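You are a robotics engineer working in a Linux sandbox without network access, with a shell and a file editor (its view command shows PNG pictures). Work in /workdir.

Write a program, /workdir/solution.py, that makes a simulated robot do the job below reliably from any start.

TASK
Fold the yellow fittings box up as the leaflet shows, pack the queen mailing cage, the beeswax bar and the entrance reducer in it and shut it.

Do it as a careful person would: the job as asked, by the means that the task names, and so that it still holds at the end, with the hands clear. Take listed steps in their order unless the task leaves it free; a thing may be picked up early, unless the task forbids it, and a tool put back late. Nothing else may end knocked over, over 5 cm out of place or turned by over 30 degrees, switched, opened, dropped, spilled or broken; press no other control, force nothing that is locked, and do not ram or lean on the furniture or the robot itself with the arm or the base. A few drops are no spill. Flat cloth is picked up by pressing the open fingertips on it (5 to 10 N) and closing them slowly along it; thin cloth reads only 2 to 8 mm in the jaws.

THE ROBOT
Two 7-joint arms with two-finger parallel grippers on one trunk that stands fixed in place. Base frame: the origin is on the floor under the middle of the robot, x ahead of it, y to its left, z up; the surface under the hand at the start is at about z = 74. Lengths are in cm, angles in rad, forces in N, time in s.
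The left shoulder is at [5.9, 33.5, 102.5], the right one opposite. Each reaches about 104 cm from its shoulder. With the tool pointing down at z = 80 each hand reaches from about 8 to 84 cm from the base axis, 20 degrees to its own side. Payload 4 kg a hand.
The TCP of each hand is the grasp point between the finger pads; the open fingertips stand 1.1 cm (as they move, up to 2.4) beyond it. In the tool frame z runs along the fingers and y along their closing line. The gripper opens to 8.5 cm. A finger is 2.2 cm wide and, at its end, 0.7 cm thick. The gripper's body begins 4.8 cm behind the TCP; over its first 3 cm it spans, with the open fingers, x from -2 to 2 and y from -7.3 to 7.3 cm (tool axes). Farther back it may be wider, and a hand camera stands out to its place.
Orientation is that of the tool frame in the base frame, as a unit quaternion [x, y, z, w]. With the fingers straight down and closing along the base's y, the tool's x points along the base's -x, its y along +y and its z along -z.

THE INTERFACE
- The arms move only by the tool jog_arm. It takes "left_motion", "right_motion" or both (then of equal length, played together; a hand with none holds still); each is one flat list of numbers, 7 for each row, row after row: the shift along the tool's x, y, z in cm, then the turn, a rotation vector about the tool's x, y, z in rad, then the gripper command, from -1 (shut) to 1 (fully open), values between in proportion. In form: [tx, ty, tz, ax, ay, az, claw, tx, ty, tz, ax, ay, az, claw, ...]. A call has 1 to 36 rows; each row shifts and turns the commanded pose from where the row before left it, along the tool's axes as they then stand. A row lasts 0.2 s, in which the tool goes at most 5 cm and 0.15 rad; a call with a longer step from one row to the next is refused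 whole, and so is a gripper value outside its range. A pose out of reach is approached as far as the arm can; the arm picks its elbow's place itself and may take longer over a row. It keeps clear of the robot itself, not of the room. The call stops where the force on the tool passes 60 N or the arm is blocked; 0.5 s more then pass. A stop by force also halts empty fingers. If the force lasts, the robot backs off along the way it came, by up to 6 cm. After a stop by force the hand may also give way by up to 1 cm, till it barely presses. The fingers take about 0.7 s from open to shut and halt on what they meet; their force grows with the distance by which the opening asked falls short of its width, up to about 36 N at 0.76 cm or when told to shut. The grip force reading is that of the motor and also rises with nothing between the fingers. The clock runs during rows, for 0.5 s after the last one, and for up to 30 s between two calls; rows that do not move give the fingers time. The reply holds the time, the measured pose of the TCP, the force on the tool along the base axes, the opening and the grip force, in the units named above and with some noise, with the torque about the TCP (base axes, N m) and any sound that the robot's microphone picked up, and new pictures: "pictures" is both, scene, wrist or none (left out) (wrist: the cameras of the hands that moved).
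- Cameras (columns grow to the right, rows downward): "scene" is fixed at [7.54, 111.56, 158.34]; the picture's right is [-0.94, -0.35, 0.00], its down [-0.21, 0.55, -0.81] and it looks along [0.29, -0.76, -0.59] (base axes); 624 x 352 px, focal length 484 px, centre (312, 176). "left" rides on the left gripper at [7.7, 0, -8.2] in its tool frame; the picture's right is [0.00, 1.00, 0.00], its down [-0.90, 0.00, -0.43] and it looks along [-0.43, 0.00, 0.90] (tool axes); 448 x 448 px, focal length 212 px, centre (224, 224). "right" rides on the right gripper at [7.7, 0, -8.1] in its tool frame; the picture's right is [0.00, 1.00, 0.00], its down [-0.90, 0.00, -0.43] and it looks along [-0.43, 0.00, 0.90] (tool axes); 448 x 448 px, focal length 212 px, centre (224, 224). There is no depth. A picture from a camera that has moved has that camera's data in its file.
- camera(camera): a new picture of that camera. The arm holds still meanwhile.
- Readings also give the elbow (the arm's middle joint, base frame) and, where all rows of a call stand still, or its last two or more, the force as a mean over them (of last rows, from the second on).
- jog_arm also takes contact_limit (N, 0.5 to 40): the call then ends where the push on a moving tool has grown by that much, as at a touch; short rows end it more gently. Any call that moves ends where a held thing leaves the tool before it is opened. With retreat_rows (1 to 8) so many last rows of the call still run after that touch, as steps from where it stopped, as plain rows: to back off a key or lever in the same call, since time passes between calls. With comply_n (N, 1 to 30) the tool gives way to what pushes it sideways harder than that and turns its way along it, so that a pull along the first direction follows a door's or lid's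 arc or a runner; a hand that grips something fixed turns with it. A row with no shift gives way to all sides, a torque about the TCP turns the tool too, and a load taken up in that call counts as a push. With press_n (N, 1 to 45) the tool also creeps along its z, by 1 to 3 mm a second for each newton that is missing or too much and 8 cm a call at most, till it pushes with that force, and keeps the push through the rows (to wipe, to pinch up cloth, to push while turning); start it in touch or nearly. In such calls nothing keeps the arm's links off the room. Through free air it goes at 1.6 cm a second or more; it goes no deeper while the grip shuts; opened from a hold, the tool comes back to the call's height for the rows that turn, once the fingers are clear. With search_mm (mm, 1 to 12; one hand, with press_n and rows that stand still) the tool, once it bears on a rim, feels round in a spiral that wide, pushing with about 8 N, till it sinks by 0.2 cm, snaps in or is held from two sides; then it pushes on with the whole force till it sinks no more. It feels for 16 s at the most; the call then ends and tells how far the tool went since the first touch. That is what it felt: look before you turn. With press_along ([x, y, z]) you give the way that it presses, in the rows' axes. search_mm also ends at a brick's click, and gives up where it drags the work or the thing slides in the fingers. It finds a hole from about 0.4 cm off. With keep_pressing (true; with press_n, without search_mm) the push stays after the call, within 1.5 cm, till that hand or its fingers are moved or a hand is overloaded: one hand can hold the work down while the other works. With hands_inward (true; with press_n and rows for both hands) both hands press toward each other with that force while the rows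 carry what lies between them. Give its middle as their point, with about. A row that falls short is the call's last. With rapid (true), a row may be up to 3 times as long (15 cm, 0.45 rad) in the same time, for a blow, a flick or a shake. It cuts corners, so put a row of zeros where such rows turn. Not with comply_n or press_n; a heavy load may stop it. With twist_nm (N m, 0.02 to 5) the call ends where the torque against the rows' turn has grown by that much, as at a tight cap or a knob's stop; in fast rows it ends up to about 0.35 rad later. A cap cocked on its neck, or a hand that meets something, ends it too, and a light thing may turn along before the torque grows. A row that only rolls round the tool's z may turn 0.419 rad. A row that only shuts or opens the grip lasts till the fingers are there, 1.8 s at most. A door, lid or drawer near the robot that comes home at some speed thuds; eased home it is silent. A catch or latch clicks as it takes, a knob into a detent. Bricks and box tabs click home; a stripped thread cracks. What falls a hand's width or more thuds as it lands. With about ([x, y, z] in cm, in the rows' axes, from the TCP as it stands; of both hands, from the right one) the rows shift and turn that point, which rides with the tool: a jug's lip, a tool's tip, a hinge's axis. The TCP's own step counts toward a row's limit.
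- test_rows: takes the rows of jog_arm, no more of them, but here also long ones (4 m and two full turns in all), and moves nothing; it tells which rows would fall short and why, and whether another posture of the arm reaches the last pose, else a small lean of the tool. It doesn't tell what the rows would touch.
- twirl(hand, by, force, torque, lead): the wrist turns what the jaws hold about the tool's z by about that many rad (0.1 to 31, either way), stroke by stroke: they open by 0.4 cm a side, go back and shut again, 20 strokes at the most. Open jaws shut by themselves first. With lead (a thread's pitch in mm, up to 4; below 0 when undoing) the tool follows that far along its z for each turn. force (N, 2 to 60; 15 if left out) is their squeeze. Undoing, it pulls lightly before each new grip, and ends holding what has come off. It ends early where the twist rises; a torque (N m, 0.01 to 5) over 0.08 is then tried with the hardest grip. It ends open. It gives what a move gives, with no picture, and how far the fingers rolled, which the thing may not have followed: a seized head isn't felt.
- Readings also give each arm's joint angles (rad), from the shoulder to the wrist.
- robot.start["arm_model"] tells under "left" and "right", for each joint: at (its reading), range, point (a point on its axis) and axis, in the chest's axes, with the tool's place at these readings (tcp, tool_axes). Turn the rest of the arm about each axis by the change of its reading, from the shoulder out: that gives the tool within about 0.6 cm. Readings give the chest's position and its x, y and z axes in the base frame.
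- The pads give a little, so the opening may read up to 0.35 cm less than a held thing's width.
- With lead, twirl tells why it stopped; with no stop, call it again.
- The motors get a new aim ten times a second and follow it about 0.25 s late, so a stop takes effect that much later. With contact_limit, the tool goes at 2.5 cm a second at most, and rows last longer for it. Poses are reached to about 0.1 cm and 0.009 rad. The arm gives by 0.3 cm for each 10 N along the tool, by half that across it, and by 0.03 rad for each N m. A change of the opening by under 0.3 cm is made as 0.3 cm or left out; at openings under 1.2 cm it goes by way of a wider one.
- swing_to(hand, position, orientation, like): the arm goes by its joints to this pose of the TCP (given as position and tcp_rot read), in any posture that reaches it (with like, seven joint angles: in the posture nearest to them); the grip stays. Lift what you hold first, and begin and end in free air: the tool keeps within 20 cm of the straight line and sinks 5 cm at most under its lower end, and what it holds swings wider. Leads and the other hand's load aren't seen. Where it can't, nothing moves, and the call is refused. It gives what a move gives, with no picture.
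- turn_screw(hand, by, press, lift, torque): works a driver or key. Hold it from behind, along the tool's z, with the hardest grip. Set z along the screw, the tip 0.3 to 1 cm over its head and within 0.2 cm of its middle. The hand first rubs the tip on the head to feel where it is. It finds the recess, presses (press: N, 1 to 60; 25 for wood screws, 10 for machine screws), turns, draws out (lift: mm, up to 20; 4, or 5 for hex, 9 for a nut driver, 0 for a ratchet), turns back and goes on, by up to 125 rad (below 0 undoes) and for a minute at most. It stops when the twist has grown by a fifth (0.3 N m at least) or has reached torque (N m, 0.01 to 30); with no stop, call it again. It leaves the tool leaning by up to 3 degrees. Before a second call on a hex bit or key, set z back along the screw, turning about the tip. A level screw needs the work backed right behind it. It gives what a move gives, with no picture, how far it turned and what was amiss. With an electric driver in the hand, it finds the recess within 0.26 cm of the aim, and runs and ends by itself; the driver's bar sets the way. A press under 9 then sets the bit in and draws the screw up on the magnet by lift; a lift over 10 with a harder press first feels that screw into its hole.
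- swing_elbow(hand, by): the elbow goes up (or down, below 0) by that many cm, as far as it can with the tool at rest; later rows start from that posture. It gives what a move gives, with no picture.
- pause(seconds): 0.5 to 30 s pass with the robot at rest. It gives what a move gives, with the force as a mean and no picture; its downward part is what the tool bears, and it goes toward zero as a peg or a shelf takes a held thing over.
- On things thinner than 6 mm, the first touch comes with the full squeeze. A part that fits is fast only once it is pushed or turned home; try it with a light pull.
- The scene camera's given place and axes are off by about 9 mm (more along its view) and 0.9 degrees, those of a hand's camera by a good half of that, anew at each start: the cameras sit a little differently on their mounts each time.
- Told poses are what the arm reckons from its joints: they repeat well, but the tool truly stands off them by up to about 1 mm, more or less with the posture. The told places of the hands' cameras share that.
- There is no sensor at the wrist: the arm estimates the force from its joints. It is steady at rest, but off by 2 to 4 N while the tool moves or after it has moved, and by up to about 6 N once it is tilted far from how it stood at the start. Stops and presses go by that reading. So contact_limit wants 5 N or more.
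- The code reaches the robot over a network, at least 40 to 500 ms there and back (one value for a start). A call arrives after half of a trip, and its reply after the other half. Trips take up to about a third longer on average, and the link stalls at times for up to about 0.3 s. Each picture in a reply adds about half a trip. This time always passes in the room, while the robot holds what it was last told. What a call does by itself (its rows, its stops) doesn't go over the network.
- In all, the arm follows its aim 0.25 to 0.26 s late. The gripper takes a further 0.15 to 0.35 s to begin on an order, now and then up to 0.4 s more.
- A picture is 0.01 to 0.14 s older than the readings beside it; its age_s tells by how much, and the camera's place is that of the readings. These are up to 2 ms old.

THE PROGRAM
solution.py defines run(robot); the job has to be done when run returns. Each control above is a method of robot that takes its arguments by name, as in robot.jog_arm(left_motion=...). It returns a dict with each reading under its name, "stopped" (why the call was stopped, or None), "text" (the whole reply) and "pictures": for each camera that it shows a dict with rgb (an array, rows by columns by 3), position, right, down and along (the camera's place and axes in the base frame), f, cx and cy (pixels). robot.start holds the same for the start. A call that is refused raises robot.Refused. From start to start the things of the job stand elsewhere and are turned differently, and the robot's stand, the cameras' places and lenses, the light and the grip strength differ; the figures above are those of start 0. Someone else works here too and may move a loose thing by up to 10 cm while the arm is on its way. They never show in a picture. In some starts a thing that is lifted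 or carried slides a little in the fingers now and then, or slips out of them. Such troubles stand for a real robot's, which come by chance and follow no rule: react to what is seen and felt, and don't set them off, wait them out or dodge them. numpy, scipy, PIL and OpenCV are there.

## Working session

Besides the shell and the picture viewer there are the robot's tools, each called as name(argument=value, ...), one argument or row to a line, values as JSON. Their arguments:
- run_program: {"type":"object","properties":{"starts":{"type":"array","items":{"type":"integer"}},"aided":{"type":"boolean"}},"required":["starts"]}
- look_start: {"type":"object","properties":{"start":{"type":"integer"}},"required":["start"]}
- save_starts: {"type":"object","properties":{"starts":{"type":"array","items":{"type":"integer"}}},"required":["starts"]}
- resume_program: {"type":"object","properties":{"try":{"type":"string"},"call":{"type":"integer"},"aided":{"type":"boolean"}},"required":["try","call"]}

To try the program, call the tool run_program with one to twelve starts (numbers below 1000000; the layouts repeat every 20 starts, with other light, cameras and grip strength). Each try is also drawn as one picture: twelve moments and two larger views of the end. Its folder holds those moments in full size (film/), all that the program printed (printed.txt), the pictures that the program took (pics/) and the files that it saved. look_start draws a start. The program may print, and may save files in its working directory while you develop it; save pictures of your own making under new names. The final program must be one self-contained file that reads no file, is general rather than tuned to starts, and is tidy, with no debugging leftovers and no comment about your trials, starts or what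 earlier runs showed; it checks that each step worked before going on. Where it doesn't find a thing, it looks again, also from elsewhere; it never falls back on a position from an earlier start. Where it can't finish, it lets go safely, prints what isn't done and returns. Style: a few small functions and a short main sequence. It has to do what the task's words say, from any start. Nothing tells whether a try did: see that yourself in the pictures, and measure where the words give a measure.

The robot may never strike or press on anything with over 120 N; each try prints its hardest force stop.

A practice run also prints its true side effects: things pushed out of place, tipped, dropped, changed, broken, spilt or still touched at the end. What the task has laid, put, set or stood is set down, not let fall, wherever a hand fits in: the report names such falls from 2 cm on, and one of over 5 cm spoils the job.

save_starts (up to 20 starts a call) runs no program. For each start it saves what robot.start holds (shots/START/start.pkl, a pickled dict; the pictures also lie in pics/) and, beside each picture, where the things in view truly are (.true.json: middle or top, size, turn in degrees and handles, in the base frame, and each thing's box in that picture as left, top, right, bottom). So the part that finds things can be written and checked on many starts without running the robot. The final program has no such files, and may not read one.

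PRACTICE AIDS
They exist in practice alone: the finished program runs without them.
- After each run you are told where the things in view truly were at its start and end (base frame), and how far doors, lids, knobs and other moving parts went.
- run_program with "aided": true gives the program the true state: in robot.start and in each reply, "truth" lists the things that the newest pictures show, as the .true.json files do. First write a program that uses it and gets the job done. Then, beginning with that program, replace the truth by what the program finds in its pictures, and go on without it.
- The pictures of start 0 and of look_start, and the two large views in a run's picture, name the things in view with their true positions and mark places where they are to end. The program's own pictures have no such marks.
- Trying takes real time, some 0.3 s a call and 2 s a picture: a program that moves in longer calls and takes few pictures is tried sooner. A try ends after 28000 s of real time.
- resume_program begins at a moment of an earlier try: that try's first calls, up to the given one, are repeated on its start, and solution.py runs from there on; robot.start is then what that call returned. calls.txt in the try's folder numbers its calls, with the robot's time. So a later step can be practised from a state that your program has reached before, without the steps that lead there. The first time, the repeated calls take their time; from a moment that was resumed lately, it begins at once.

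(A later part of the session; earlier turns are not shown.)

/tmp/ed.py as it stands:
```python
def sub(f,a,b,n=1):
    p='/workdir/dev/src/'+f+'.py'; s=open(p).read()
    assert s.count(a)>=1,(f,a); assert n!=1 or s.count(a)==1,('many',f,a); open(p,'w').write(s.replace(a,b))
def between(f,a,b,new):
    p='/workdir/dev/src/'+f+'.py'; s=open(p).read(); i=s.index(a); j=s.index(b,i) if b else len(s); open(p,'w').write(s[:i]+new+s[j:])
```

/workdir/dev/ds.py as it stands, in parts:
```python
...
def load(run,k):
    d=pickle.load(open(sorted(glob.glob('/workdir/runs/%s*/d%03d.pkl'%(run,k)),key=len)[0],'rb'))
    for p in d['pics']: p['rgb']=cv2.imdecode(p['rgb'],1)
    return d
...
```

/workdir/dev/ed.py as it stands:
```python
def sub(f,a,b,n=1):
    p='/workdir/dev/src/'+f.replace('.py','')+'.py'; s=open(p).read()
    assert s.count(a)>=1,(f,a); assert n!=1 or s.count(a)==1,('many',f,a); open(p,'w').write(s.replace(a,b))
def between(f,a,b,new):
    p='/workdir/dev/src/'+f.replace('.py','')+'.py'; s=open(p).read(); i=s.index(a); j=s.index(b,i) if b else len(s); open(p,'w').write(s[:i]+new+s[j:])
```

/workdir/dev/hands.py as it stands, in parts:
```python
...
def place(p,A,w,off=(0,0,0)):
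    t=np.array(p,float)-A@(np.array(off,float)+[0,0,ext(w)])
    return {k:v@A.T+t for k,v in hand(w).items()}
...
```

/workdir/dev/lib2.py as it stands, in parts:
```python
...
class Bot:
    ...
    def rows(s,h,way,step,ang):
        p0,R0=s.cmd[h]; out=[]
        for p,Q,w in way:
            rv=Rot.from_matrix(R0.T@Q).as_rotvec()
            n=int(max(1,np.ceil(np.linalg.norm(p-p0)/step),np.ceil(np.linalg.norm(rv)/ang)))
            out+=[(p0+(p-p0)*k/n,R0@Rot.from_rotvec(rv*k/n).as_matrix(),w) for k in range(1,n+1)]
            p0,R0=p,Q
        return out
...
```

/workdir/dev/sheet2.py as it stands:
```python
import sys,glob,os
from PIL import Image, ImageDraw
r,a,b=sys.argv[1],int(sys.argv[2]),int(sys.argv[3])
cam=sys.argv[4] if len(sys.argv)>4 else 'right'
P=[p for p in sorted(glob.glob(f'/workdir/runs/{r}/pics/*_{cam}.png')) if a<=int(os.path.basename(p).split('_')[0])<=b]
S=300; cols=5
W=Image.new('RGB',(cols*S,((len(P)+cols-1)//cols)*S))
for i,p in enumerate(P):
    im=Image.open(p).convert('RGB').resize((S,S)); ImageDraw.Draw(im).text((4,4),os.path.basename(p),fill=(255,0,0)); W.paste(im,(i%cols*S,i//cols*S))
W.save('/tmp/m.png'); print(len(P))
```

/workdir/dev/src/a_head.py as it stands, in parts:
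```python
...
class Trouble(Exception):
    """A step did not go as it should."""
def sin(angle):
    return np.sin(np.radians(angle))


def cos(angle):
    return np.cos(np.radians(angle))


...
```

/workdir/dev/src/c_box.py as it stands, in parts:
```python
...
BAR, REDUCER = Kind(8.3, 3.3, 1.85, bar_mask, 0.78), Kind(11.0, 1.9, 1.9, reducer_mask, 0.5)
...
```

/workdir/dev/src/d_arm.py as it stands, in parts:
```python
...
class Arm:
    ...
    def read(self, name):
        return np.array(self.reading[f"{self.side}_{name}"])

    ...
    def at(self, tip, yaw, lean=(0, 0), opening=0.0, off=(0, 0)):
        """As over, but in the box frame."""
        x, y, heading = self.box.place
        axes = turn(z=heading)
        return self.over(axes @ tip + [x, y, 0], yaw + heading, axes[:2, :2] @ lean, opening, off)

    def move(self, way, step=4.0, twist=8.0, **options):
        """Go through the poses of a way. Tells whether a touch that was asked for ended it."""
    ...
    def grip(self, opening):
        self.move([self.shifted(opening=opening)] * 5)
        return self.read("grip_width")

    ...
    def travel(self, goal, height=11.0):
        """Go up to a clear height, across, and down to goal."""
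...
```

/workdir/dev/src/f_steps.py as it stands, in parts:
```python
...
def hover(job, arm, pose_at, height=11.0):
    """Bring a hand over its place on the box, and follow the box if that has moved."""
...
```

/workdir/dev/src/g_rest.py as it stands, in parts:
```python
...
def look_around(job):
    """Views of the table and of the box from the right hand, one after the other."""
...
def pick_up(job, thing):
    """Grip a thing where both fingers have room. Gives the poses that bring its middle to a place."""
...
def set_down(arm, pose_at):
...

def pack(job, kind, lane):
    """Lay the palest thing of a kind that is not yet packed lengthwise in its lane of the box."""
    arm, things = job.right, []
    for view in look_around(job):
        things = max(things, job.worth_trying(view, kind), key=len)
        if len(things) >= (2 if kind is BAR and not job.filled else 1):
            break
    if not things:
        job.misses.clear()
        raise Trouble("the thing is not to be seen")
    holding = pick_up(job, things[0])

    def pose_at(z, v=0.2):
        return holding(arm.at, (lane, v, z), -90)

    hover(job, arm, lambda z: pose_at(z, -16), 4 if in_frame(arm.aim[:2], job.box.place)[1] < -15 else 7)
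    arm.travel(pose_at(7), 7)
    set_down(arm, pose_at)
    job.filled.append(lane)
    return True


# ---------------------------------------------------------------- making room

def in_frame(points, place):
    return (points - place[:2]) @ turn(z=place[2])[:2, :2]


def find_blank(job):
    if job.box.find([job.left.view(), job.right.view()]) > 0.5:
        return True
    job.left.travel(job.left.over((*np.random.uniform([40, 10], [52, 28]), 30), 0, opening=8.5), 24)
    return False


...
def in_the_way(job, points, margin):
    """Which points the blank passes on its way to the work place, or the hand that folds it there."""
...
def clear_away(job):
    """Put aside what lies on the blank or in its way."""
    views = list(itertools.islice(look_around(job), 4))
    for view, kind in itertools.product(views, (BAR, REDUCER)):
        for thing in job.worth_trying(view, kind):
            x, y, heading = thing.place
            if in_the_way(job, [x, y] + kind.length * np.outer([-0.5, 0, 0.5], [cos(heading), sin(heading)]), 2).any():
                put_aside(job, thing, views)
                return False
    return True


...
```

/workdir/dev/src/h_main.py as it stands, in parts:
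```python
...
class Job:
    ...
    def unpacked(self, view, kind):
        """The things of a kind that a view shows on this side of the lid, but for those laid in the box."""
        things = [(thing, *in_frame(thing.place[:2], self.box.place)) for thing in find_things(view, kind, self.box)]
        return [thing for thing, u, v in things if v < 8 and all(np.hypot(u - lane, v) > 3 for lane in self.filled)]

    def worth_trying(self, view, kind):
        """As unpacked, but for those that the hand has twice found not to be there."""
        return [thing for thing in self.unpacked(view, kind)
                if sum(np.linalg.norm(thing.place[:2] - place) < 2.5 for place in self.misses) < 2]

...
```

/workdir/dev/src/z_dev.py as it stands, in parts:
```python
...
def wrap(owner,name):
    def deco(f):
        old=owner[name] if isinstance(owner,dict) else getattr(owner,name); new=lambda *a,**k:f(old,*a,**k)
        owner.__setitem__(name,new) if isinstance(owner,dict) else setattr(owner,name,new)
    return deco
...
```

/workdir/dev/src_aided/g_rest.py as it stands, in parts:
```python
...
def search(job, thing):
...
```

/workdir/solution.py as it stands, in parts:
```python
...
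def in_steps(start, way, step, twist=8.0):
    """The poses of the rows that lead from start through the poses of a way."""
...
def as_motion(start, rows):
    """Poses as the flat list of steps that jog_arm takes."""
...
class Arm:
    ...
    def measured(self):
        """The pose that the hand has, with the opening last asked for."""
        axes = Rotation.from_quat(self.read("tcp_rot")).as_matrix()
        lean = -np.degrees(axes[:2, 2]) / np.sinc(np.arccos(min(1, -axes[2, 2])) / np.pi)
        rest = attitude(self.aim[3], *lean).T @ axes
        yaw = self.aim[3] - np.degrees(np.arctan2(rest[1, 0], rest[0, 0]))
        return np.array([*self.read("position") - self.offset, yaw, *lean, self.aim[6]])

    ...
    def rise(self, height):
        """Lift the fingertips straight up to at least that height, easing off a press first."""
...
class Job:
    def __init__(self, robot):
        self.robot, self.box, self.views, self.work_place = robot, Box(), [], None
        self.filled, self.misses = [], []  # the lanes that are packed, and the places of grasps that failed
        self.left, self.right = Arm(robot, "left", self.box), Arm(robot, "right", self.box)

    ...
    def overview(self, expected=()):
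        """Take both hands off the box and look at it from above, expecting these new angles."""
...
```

```bash
cd /workdir && python3 - <<'E'
exec(open('/workdir/dev/ed.py').read())
between('g_rest','def pack(job, kind, lane):','# ---------------------------------------------------------------- making room','''def search(job, kind):
    """The palest thing of a kind that is not yet packed."""
    things = []
    for view in look_around(job):
        things += [new for new in job.worth_trying(view, kind)
                   if all(np.linalg.norm((new.place - old.place)[:2]) > 3 for old in things)]
        if len(things) >= (2 if kind is BAR and not job.filled else 1):
            break
    if not things:
        job.misses.clear()
        raise Trouble("the thing is not to be seen")
    return min(things, key=lambda thing: thing.warmth)


def look_in_lane(job, kind, lane):
    """The thing that a close look shows at a lane of the box, if any, and whether it lies well in it."""
    arm = job.right
    arm.travel(arm.at((lane, -3, 9), -90, opening=8.5), 9)
    for thing in job.unpacked(arm.view(), kind):
        u, v = in_frame(axis_points(thing), job.box.place).T
        if abs(u[1] - lane) < 4 and v[1] > -12:
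            return thing, abs(u - lane).max() < 1.1 and abs(v).max() < 6.3
    return None, False


def lay_in_lane(job, thing, lane):
    arm, holding = job.right, pick_up(job, thing)

    def pose_at(z, v=0.2):
        return holding(arm.at, (lane, v, z), -90)

    hover(job, arm, lambda z: pose_at(z, -16), 4 if in_frame(arm.aim[:2], job.box.place)[1] < -15 else 7)
    arm.travel(pose_at(7), 7)
    set_down(arm, pose_at)


def pack(job, kind, lane):
    """Lay a thing lengthwise in its lane of the box, where it may be already if it has slipped."""
    thing, packed = look_in_lane(job, kind, lane)
    if not packed:
        lay_in_lane(job, thing or search(job, kind), lane)
        _, packed = look_in_lane(job, kind, lane)
    if packed:
        job.filled.append(lane)
    return packed


''')
sub('g_rest','''def find_blank(job):''','''def axis_points(thing):
    """One end of a thing, its middle and its other end."""
    x, y, heading = thing.place
    return [x, y] + thing.kind.length * np.outer([-0.5, 0, 0.5], [cos(heading), sin(heading)])


def find_blank(job):''')
sub('g_rest','''            x, y, heading = thing.place
            if in_the_way(job, [x, y] + kind.length * np.outer([-0.5, 0, 0.5], [cos(heading), sin(heading)]), 2).any():
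''','''            if in_the_way(job, axis_points(thing), 2).any():
''')
E
cat > dev/hook_drop.py <<'E'

DROPS={}
def HOOK(job,name):
    if 'pack' in name:
        rng=np.random.default_rng(int(abs(job.robot.start['left_position'][2]*100+job.box.place[0]*1000))+len(name))
        DROPS['todo']=[(rng.uniform(-12,-1),7) if rng.random()<.8 else (0.2,rng.uniform(2,7)) for _ in range(NDROP)]
@wrap(globals(),'lay_in_lane')
def _(old,job,thing,lane):
    if not DROPS.get('todo'): return old(job,thing,lane)
    arm,holding=job.right,pick_up(job,thing)
    v,z=DROPS['todo'].pop()
    hover(job, arm, lambda z: holding(arm.at,(lane,-16,z),-90), 4 if in_frame(arm.aim[:2], job.box.place)[1] < -15 else 7)
    arm.travel(holding(arm.at,(lane,v,7),-90),7)
    if z<7: arm.move([holding(arm.at,(lane,v,z),-90)],step=1)
    arm.carrying=False; arm.grip(arm.aim[6]+1.5)
    raise Trouble('emulated drop at v %.1f z %.1f'%(v,z))
@wrap(globals(),'look_in_lane')
def _(old,job,kind,lane):
    job.robot.fresh=[]; t,ok=old(job,kind,lane); K=job.robot.truth; s=''
    for n in K:
        if n[:3] in ('que','bee','ent') and K[n]['n']==job.robot.n:
            u,v=in_frame(np.array(K[n]['centre'][:2]),job.box.place)
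            if abs(u-lane)<4 and v>-15: s+=' %s(%.1f %.1f z%.1f a%.0f)'%(n[0],u-lane,v,K[n]['centre'][2]-74,(K[n].get('turn_deg',K[n].get('turn',0))-job.box.place[2])%180-90)
    job.line+=' LANE[%s |%s]'%('none' if t is None else '%.1f %.1f %s'%(*(in_frame(t.place[:2],job.box.place)-[lane,0]),'ok' if ok else 'off'),s)
    return t,ok
NDROP=2
E
python3 - <<'E'
import pickle,glob
d=pickle.load(open(sorted(glob.glob('/workdir/runs/062_start212/d*.pkl'))[-8],'rb'))
for t in d['known'].values():
    if t['name'][:3] in ('que','bee','ent'): print(t)
E
```

```text
{'name': 'queen mailing cage', 'centre': [32.3, 20.0, 75.3], 'size': [8.2, 3.2, 1.9], 'yaw': 89.0, 'tilt': 0, 'foot_top_z': [74.3, 76.2], 'n': 565}
{'name': 'beeswax bar', 'centre': [63.8, -4.3, 74.9], 'size': [8.4, 3.4, 1.8], 'yaw': 169.0, 'tilt': 0, 'foot_top_z': [74.0, 75.8], 'n': 565}
{'name': 'entrance reducer', 'centre': [35.9, -18.3, 74.9], 'size': [11.0, 1.9, 1.9], 'yaw': -10.0, 'tilt': 0, 'foot_top_z': [74.0, 75.9], 'n': 565}
```

```bash
cd /workdir && sed -i "s/(K\[n\].get('turn_deg',K\[n\].get('turn',0))-job.box.place\[2\])%180-90)/(K[n]['yaw']-job.box.place[2])%180-90,K[n]['tilt'])/; s/z%.1f a%.0f)/z%.1f a%.0f t%.0f)/" dev/hook_drop.py && dev/mk3 "'pack the queen'" None None runs/062_start212/state_539.pk && cat dev/hook_drop.py >> solution.py && python3 -m py_compile solution.py
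```

```text
(no output)
```

resume_program(
  try="062_start212",
  call=539,
  aided=true,
)

```text
start 212: the program ran to its end; ended at 1488 s after 226 calls; force stops 0; side effects: queen mailing cage was let fall 3 cm into its place; picture: runs/068_start212/film.png
truly, at the start (base frame, cm): yellow fittings box middle [37.6, 18.3, 74.1], turned 23.0 degrees; queen mailing cage middle [27.5, -2.7, 75.0], turned -174.0 degrees; yellow fittings box inside top [37.5, 18.5, 74.3], turned 23.0 degrees; beeswax bar middle [44.5, -7.2, 74.9], turned 97.0 degrees; entrance reducer middle [55.9, 1.3, 74.9], turned -113.0 degrees; fittings box leaflet middle [68.3, 35.0, 87.3], turned -74.0 degrees; yellow fittings box right back ear middle [43.9, 31.8, 74.1], turned to 0.0 degrees (shut 90.0, open 0.0); yellow fittings box right lid wing middle [39.2, 40.6, 74.1], turned to 0.0 degrees (shut 90.0, open 0.0); yellow fittings box inner wall middle [43.6, 4.0, 74.1], turned to 0.0 degrees (shut 90.0, open 0.0); yellow fittings box wall top middle [42.5, 6.5, 74.1], turned to -0.0 degrees (shut 90.0, open 0.0); yellow fittings box right side middle [47.8, 22.6, 74.1], turned to 0.0 degrees (shut 90.0, open 0.0); yellow fittings box front wall middle [41.5, 9.0, 74.1], turned to -0.0 degrees (shut 90.0, open 0.0); yellow fittings box right front ear middle [51.7, 13.1, 74.1], turned to -0.0 degrees (shut 90.0, open 0.0); yellow fittings box back wall middle [33.7, 27.6, 74.1], turned to -0.0 degrees (shut 90.0, open 0.0); yellow fittings box lid middle [30.0, 36.4, 74.1], turned to 0.0 degrees (shut 90.0, open 0.0); yellow fittings box left front ear middle [31.4, 4.6, 74.1], turned to -0.0 degrees (shut 90.0, open 0.0)
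truly, at the end (base frame, cm): yellow fittings box middle [37.1, 23.7, 74.1], turned -4.0 degrees; queen mailing cage middle [32.2, 13.3, 77.6], turned 96.0 degrees; yellow fittings box inside top [37.1, 23.9, 74.3], turned -4.0 degrees; beeswax bar middle [33.3, 10.0, 77.5], turned 77.0 degrees; entrance reducer middle [35.9, -18.3, 74.9], turned -10.0 degrees; yellow fittings box lid flap middle [38.7, 47.7, 86.1], turned to 50.5 degrees (shut 90.0, open 0.0); yellow fittings box wall top middle [36.6, 16.3, 79.0], turned to 80.7 degrees (shut 90.0, open 0.0); yellow fittings box front wall middle [36.6, 16.0, 76.6], turned to 89.5 degrees (shut 90.0, open 0.0); yellow fittings box right lid wing middle [46.5, 40.3, 81.8], turned to 89.7 degrees (shut 90.0, open 0.0); yellow fittings box inner wall middle [36.6, 16.7, 76.7], turned to 98.3 degrees (shut 90.0, open 0.0); yellow fittings box lid middle [38.3, 41.6, 80.1], turned to 9.8 degrees (shut 90.0, open 0.0); yellow fittings box left lid wing middle [30.1, 41.4, 81.8], turned to 89.5 degrees (shut 90.0, open 0.0); yellow fittings box left side middle [28.4, 24.3, 76.6], turned to 88.9 degrees (shut 90.0, open 0.0); yellow fittings box right side middle [45.8, 23.1, 76.6], turned to 88.9 degrees (shut 90.0, open 0.0); yellow fittings box back wall middle [37.8, 33.5, 75.1], turned to 24.2 degrees (shut 90.0, open 0.0); yellow fittings box right back ear middle [43.6, 30.8, 76.6], turned to 84.5 degrees (shut 90.0, open 0.0)
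truly, parts that move: yellow fittings box right back ear turns from 90 (shut) to 0 (open) degrees: 0 at the start, 0 to 84.7 on the way, 84.5 at the end; yellow fittings box right lid wing turns from 90 (shut) to 0 (open) degrees: 0 at the start, 0 to 89.7 on the way, 89.7 at the end; yellow fittings box inner wall turns from 90 (shut) to 0 (open) degrees: 0 at the start, 0 to 98.3 on the way, 98.3 at the end; yellow fittings box wall top turns from 90 (shut) to 0 (open) degrees: -0 at the start, -0 to 80.8 on the way, 80.7 at the end; yellow fittings box right side turns from 90 (shut) to 0 (open) degrees: 0 at the start, 0 to 88.9 on the way, 88.9 at the end; yellow fittings box front wall turns from 90 (shut) to 0 (open) degrees: -0 at the start, -0 to 89.5 on the way, 89.5 at the end; yellow fittings box right front ear turns from 90 (shut) to 0 (open) degrees: -0 at the start, -0 to 89.6 on the way, 89.6 at the end; yellow fittings box back wall turns from 90 (shut) to 0 (open) degrees: -0 at the start, -0 to 25.3 on the way, 24.2 at the end
pack: emulated drop at v -8.5 z 7.0
pack: the thing is no longer where it was
pack: the thing is no longer where it was
pack: emulated drop at v -8.8 z 7.0
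pack: the thing is no longer where it was
pack: the thing is not to be seen
pack: the thing is no longer where it was
pack: the thing is no longer where it was
```

```bash
cd /workdir && cat runs/068_start212/log.txt
```

```text
0 pack the queen mailing: 1: LANE[none |] 2:q0.5b0.4 3:q0.3b0.2 => TROUBLE
  !! pack: emulated drop at v -8.5 z 7.0
28 pack the queen mailing: 6: LANE[none | q(-0.3 -9.9 z4.2 a-33 t71)] 7:b0.4 8:b0.4 9: 10: 11:b0.3 12:q!35,10 13: => TROUBLE
  !! pack: the thing is no longer where it was
55 pack the queen mailing: 15: LANE[none | q(-0.2 -9.9 z4.2 a-33 t71)] 16:b0.4 17:b0.5 18: 19: 20:b0.3 21:q!35,10 22: => TROUBLE
  !! pack: the thing is no longer where it was
81 pack the queen mailing: 24: LANE[none | q(-0.2 -9.9 z4.2 a-33 t71)] 25:b0.4 26:b0.5 27: 28: 29:b0.3 30:q!35,10 31: 32:b0.4 => TROUBLE
  !! pack: emulated drop at v -8.8 z 7.0
   wide search [37.54 23.79 -2.67] q 0.62
  121 look34 [37.54 23.79 -2.67] moved [ 0.63  4.06 -2.46] err [0.44 0.13 1.07] q 0.62
121 pack the queen mailing: 35: LANE[none | q(-0.2 -10.7 z3.6 a9 t43) b(1.0 -14.0 z3.5 a-10 t42)] 36: 37: 38:q!46,21 39: 40: 41: 42: 43: => TROUBLE
  !! pack: the thing is no longer where it was
149 pack the queen mailing: 45: LANE[none | q(0.5 -10.8 z3.6 a10 t43) b(1.8 -14.0 z3.5 a-9 t42)] 46: 47: 48: 49: 50: 51:b!35,10b!35,10b!35,10 52: => TROUBLE
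  !! pack: the thing is not to be seen
174 pack the queen mailing: 54: LANE[none | q(0.5 -10.8 z3.6 a10 t43) b(1.8 -14.1 z3.5 a-9 t42)] 55: 56: 57:q!45,21 58: 59: 60:b!35,10b!35,10b!35,10 61: => TROUBLE
  !! pack: the thing is no longer where it was
201 pack the queen mailing: 63: LANE[none | q(0.5 -10.8 z3.6 a10 t43) b(1.8 -14.1 z3.5 a-9 t42)] 64: 65: 66: 67: 68: 69:b!35,10b!35,10b!35,10 70: => TROUBLE
  !! pack: the thing is no longer where it was
FAILED pack the queen mailing cage
t 1487 rms [0.14 0.13 0.36]
```

```bash
cd /workdir && python3 dev/sheet2.py 068_start212 20 140
```

```text
Traceback (most recent call last):
AttributeError: '_idat' object has no attribute 'fileno'

During handling of the above exception, another exception occurred:

Traceback (most recent call last):
  File "/workdir/dev/sheet2.py", line 10, in <module>
    W.save('/tmp/m.png'); print(len(P))
    ~~~~~~^^^^^^^^^^^^^^
ValueError: cannot write empty image
```

View /tmp/m.png

```bash
cd /workdir && ls runs/068_start212/pics | grep right.png | tr '\n' ' '; python3 dev/sheet2.py 068_start212 610 725
```

```text
598_right.png 600_right.png 603_right.png 606_right.png 613_right.png 626_right.png 628_right.png 631_right.png 634_right.png 636_right.png 638_right.png 640_right.png 643_right.png 646_right.png 654_right.png 656_right.png 659_right.png 661_right.png 663_right.png 665_right.png 667_right.png 669_right.png 672_right.png 681_right.png 683_right.png 686_right.png 688_right.png 690_right.png 692_right.png 694_right.png 697_right.png 700_right.png 703_right.png 710_right.png 722_right.png 724_right.png 727_right.png 729_right.png 731_right.png 733_right.png 735_right.png 737_right.png 739_right.png 742_right.png 750_right.png 752_right.png 755_right.png 758_right.png 760_right.png 762_right.png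 764_right.png 767_right.png 769_right.png 776_right.png 778_right.png 781_right.png 783_right.png 785_right.png 787_right.png 789_right.png 792_right.png 795_right.png 803_right.png 806_right.png 809_right.png 813_right.png 815_right.png 817_right.png 819_right.png 821_right.png 824_right.png 32
```

View /tmp/m.png

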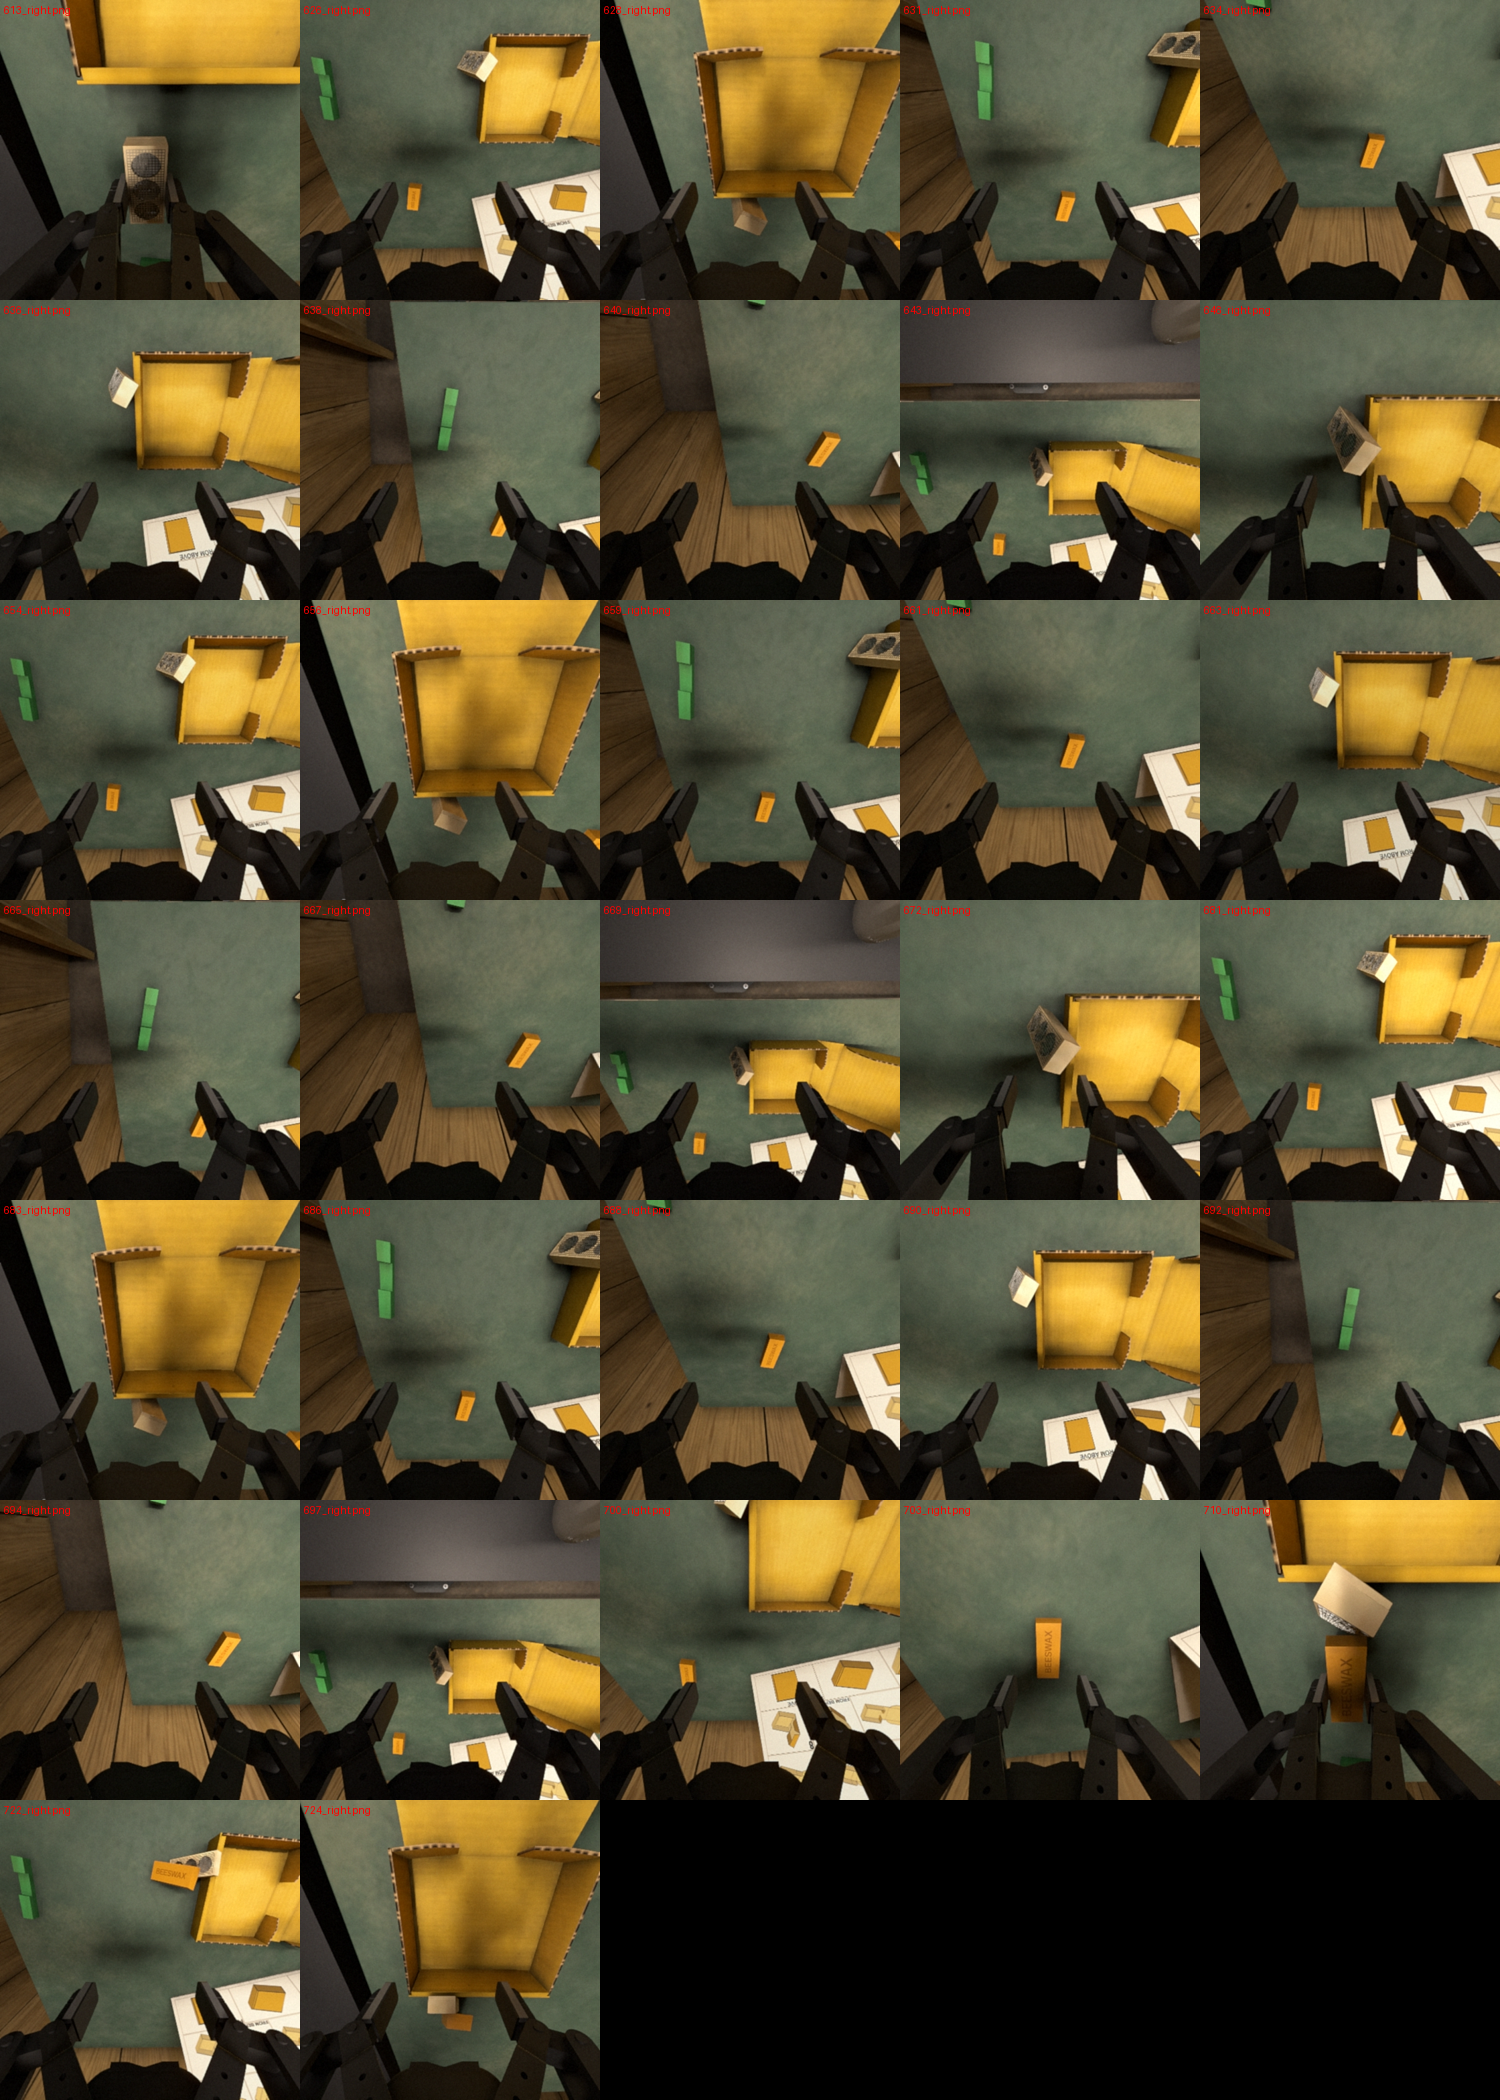

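```bash
cd /workdir && python3 - <<'E'
exec(open('/workdir/dev/ed.py').read())
sub('g_rest','''def lay_in_lane(job, thing, lane):
    arm, holding = job.right, pick_up(job, thing)
''','''def take_off_wall(job, lane):
    """Feel on both sides of the front wall for a thing that has slipped and leans on it, and lay that on the table."""
    arm = job.right
    for v, z, opening in ((-9.4, 2, 7.5), (-5.3, 3, 5.6)):
        arm.travel(arm.at((lane, v, 11), -90, opening=opening))
        arm.move([arm.at((lane, v, z), -90, opening=opening)], step=1, contact_limit=8)
        if arm.grip(0.8) > 1.4:
            arm.carrying = True
            arm.travel(arm.at((0, -16, 10), 0, opening=0.8), 10)
            arm.move([arm.at((0, -16, 0.6), 0, opening=0.8)], step=1, contact_limit=10)
            arm.carrying = False
            arm.grip(5.6)
            return job.overview()
        arm.grip(opening)


def lay_in_lane(job, thing, lane):
    arm, holding = job.right, pick_up(job, thing)
    job.tried.add(lane)
''')
sub('g_rest','''    thing, packed = look_in_lane(job, kind, lane)
    if not packed:
''','''    if lane in job.tried:
        take_off_wall(job, lane)
    thing, packed = look_in_lane(job, kind, lane)
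    if not packed:
''')
sub('h_main','''        self.filled, self.misses = [], []  # the lanes that are packed, and the places of grasps that failed
''','''        self.tried, self.filled = set(), []  # the lanes that a thing was carried toward, and those that are packed
        self.misses = []  # the places of grasps that failed
''')
E
python3 - <<'E'
s=open('/workdir/dev/hook_drop.py').read()
a=s.index("    v,z=DROPS['todo'].pop()"); b=s.index("@wrap(globals(),'look_in_lane')")
s=s[:a]+'''    v,z,moving=DROPS['todo'].pop(); job.tried.add(lane)
    hover(job, arm, lambda z: holding(arm.at,(lane,-16,z),-90), 4 if in_frame(arm.aim[:2], job.box.place)[1] < -15 else 7)
    if moving and z==7:
        arm.rise(7); arm.carrying=False; goal=holding(arm.at,(lane,.2,7),-90); rows=in_steps(arm.aim,[goal],3.3)
        k=int(np.clip((v+16)/3.3-.5,0,4))
        for r in rows[k:]: r[6]+=1.5
        arm.reading=arm.robot.jog_arm(right_motion=as_motion(arm.aim,rows)); arm.aim=rows[-1]; arm.aim=arm.measured()
    else:
        arm.travel(holding(arm.at,(lane,v,7),-90),7)
        if z<7: arm.move([holding(arm.at,(lane,v,z),-90)],step=1)
        arm.carrying=False; arm.grip(arm.aim[6]+1.5)
    raise Trouble('drop %.1f %.1f %d'%(v,z,moving))
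def where(job,lane,fresh=True):
    K=job.robot.truth; s=''
    for n in K:
        if n[:3] in ('que','bee','ent') and (K[n]['n']==job.robot.n or not fresh):
            u,v=in_frame(np.array(K[n]['centre'][:2]),job.box.place)
            if abs(u-lane)<4.2 and v>-16: s+=' %s(%.1f %.1f z%.1f a%.0f t%.0f)'%(n[0],u-lane,v,K[n]['centre'][2]-74,(K[n]['yaw']-job.box.place[2])%180-90,K[n]['tilt'])
    return s
@wrap(globals(),'take_off_wall')
def _(old,job,lane):
    job.line+=' WALL['+where(job,lane,False); n=job.robot.k; old(job,lane); job.line+=' caught]' if job.robot.k>n else ']'
@wrap(globals(),'look_in_lane')
def _(old,job,kind,lane):
    job.robot.fresh=[]; t,ok=old(job,kind,lane)
    job.line+=' LANE[%s |%s]'%('none' if t is None else '%.1f %.1f %s'%(*(in_frame(t.place[:2],job.box.place)-[lane,0]),'ok' if ok else 'off'),where(job,lane))
    return t,ok
NDROP=2
'''
s=s.replace("(rng.uniform(-12,-1),7) if rng.random()<.8 else (0.2,rng.uniform(2,7))","(rng.uniform(-12,-1),7,rng.random()<.4) if rng.random()<.85 else (0.2,rng.uniform(2,7),False)")
open('/workdir/dev/hook_drop.py','w').write(s)
E
dev/mk3 "'pack the queen'" None None runs/062_start212/state_539.pk && cat dev/hook_drop.py >> solution.py && python3 -m py_compile solution.py
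```

```text
(no output)
```

resume_program(
  try="062_start212",
  call=539,
  aided=true,
)

```text
start 212: the program ran to its end; ended at 1639 s after 270 calls; force stops 0; side effects: kit wax was dropped, not set down; beeswax bar was let fall 5 cm into its place; entrance reducer was let fall 5 cm into its place; picture: runs/069_start212/film.png
truly, at the start (base frame, cm): yellow fittings box middle [37.6, 18.3, 74.1], turned 23.0 degrees; queen mailing cage middle [27.5, -2.7, 75.0], turned -174.0 degrees; yellow fittings box inside top [37.5, 18.5, 74.3], turned 23.0 degrees; beeswax bar middle [44.5, -7.2, 74.9], turned 97.0 degrees; entrance reducer middle [55.9, 1.3, 74.9], turned -113.0 degrees; fittings box leaflet middle [68.3, 35.0, 87.3], turned -74.0 degrees; yellow fittings box right back ear middle [43.9, 31.8, 74.1], turned to 0.0 degrees (shut 90.0, open 0.0); yellow fittings box right lid wing middle [39.2, 40.6, 74.1], turned to 0.0 degrees (shut 90.0, open 0.0); yellow fittings box inner wall middle [43.6, 4.0, 74.1], turned to 0.0 degrees (shut 90.0, open 0.0); yellow fittings box wall top middle [42.5, 6.5, 74.1], turned to -0.0 degrees (shut 90.0, open 0.0); yellow fittings box right side middle [47.8, 22.6, 74.1], turned to 0.0 degrees (shut 90.0, open 0.0); yellow fittings box front wall middle [41.5, 9.0, 74.1], turned to -0.0 degrees (shut 90.0, open 0.0); yellow fittings box right front ear middle [51.7, 13.1, 74.1], turned to -0.0 degrees (shut 90.0, open 0.0); yellow fittings box back wall middle [33.7, 27.6, 74.1], turned to -0.0 degrees (shut 90.0, open 0.0); yellow fittings box lid middle [30.0, 36.4, 74.1], turned to 0.0 degrees (shut 90.0, open 0.0); yellow fittings box left front ear middle [31.4, 4.6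, 74.1], turned to -0.0 degrees (shut 90.0, open 0.0)
truly, at the end (base frame, cm): yellow fittings box inside top [36.9, 19.9, 74.3], turned -1.0 degrees; yellow fittings box wall top middle [36.8, 12.4, 79.0], turned to 80.8 degrees (shut 90.0, open 0.0); yellow fittings box front wall middle [36.8, 12.1, 76.6], turned to 89.5 degrees (shut 90.0, open 0.0); yellow fittings box inner wall middle [36.8, 12.8, 76.7], turned to 98.2 degrees (shut 90.0, open 0.0); yellow fittings box lid flap middle [36.8, 13.3, 76.8], turned to 86.3 degrees (shut 90.0, open 0.0); yellow fittings box lid middle [36.9, 20.5, 78.8], turned to 93.4 degrees (shut 90.0, open 0.0); yellow fittings box back wall middle [36.9, 27.5, 76.6], turned to 87.4 degrees (shut 90.0, open 0.0); yellow fittings box right lid wing middle [45.1, 20.1, 77.0], turned to 88.7 degrees (shut 90.0, open 0.0); yellow fittings box right side middle [45.5, 19.7, 76.6], turned to 89.3 degrees (shut 90.0, open 0.0); yellow fittings box left lid wing middle [28.6, 20.3, 77.0], turned to 88.7 degrees (shut 90.0, open 0.0); yellow fittings box left side middle [28.2, 19.9, 76.6], turned to 89.3 degrees (shut 90.0, open 0.0); fittings box leaflet middle [68.3, 35.0, 87.3], turned -74.0 degrees
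truly, parts that move: yellow fittings box right back ear turns from 90 (shut) to 0 (open) degrees: 0 at the start, 0 to 90.1 on the way, 89.6 at the end; yellow fittings box right lid wing turns from 90 (shut) to 0 (open) degrees: 0 at the start, 0 to 89.7 on the way, 88.7 at the end; yellow fittings box inner wall turns from 90 (shut) to 0 (open) degrees: 0 at the start, 0 to 98.2 on the way, 98.2 at the end; yellow fittings box wall top turns from 90 (shut) to 0 (open) degrees: -0 at the start, -0 to 80.8 on the way, 80.8 at the end; yellow fittings box right side turns from 90 (shut) to 0 (open) degrees: 0 at the start, 0 to 89.3 on the way, 89.3 at the end; yellow fittings box front wall turns from 90 (shut) to 0 (open) degrees: -0 at the start, -0 to 90.5 on the way, 89.5 at the end; yellow fittings box right front ear turns from 90 (shut) to 0 (open) degrees: -0 at the start, -0 to 89.6 on the way, 89.6 at the end; yellow fittings box back wall turns from 90 (shut) to 0 (open) degrees: -0 at the start, -0 to 90.5 on the way, 87.4 at the end
pack: drop -4.5 7.0 0
pack: drop -8.8 7.0 0
pack: stopped in row 1 (right hand): the held thing left the tool; the commanded pose is now the measured one
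pack: drop 0.2 5.7 0
pack: drop 0.2 5.5 0
```

```bash
cd /workdir && cat runs/069_start212/log.txt
```

```text
0 pack the queen mailing: 1: LANE[none |] 2:q0.5b0.4 3:q0.3b0.3 => TROUBLE
  !! pack: drop -4.5 7.0 0
28 pack the queen mailing: WALL[ q(1.1 -3.4 z3.5 a1 t37) caught] 7: LANE[none |] 8:q0.2b0.4 9:q0.4 => TROUBLE
  !! pack: drop -8.8 7.0 0
78 pack the queen mailing: WALL[ q(0.1 -9.6 z4.0 a0 t60) caught] 13: LANE[none |] 14:q0.3b0.4 15:q0.4 17:q0.1 LANE[0.2 0.4 ok | q(0.2 0.3 z1.3 a-1 t0)]
118 pack the beeswax bar: 18:q0.3 LANE[none |] 19:b0.4 20:b0.4 => TROUBLE
  !! pack: stopped in row 1 (right hand): the held thing left the tool; the commanded pose is now the measured one
139 pack the beeswax bar: WALL[] 22:q0.3 LANE[none |] 23:b0.4 24:b0.4 => TROUBLE
  !! pack: drop 0.2 5.7 0
180 pack the beeswax bar: WALL[ b(0.0 -0.2 z1.2 a2 t0)] 27:q0.4b0.3 LANE[0.3 0.1 ok | b(0.1 -0.2 z1.2 a2 t0)]
  211 look31 [36.8  19.49 -0.35] moved [ 0.12 -0.34  0.5 ] err [ 0.02 -0.13  0.35] q 0.49
194 pack the entrance redu: 28: LANE[none |] 29:e0.4 30:e0.3 => TROUBLE
  !! pack: drop 0.2 5.5 0
225 pack the entrance redu: WALL[ e(0.0 -0.5 z1.2 a1 t0)] 33:e0.2 LANE[0.2 -0.5 ok | e(0.0 -0.5 z1.2 a1 t0)]
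239 shut the lid: BW=23,LID=13/10(35 q0.59) BW=86/87,LID=94/93(36 q0.93) NW=83/89(36 q0.93) FW=67/89(36 q0.93) ELBOW -8
DONE
t 1638 rms [0.03 0.15 0.21]
```

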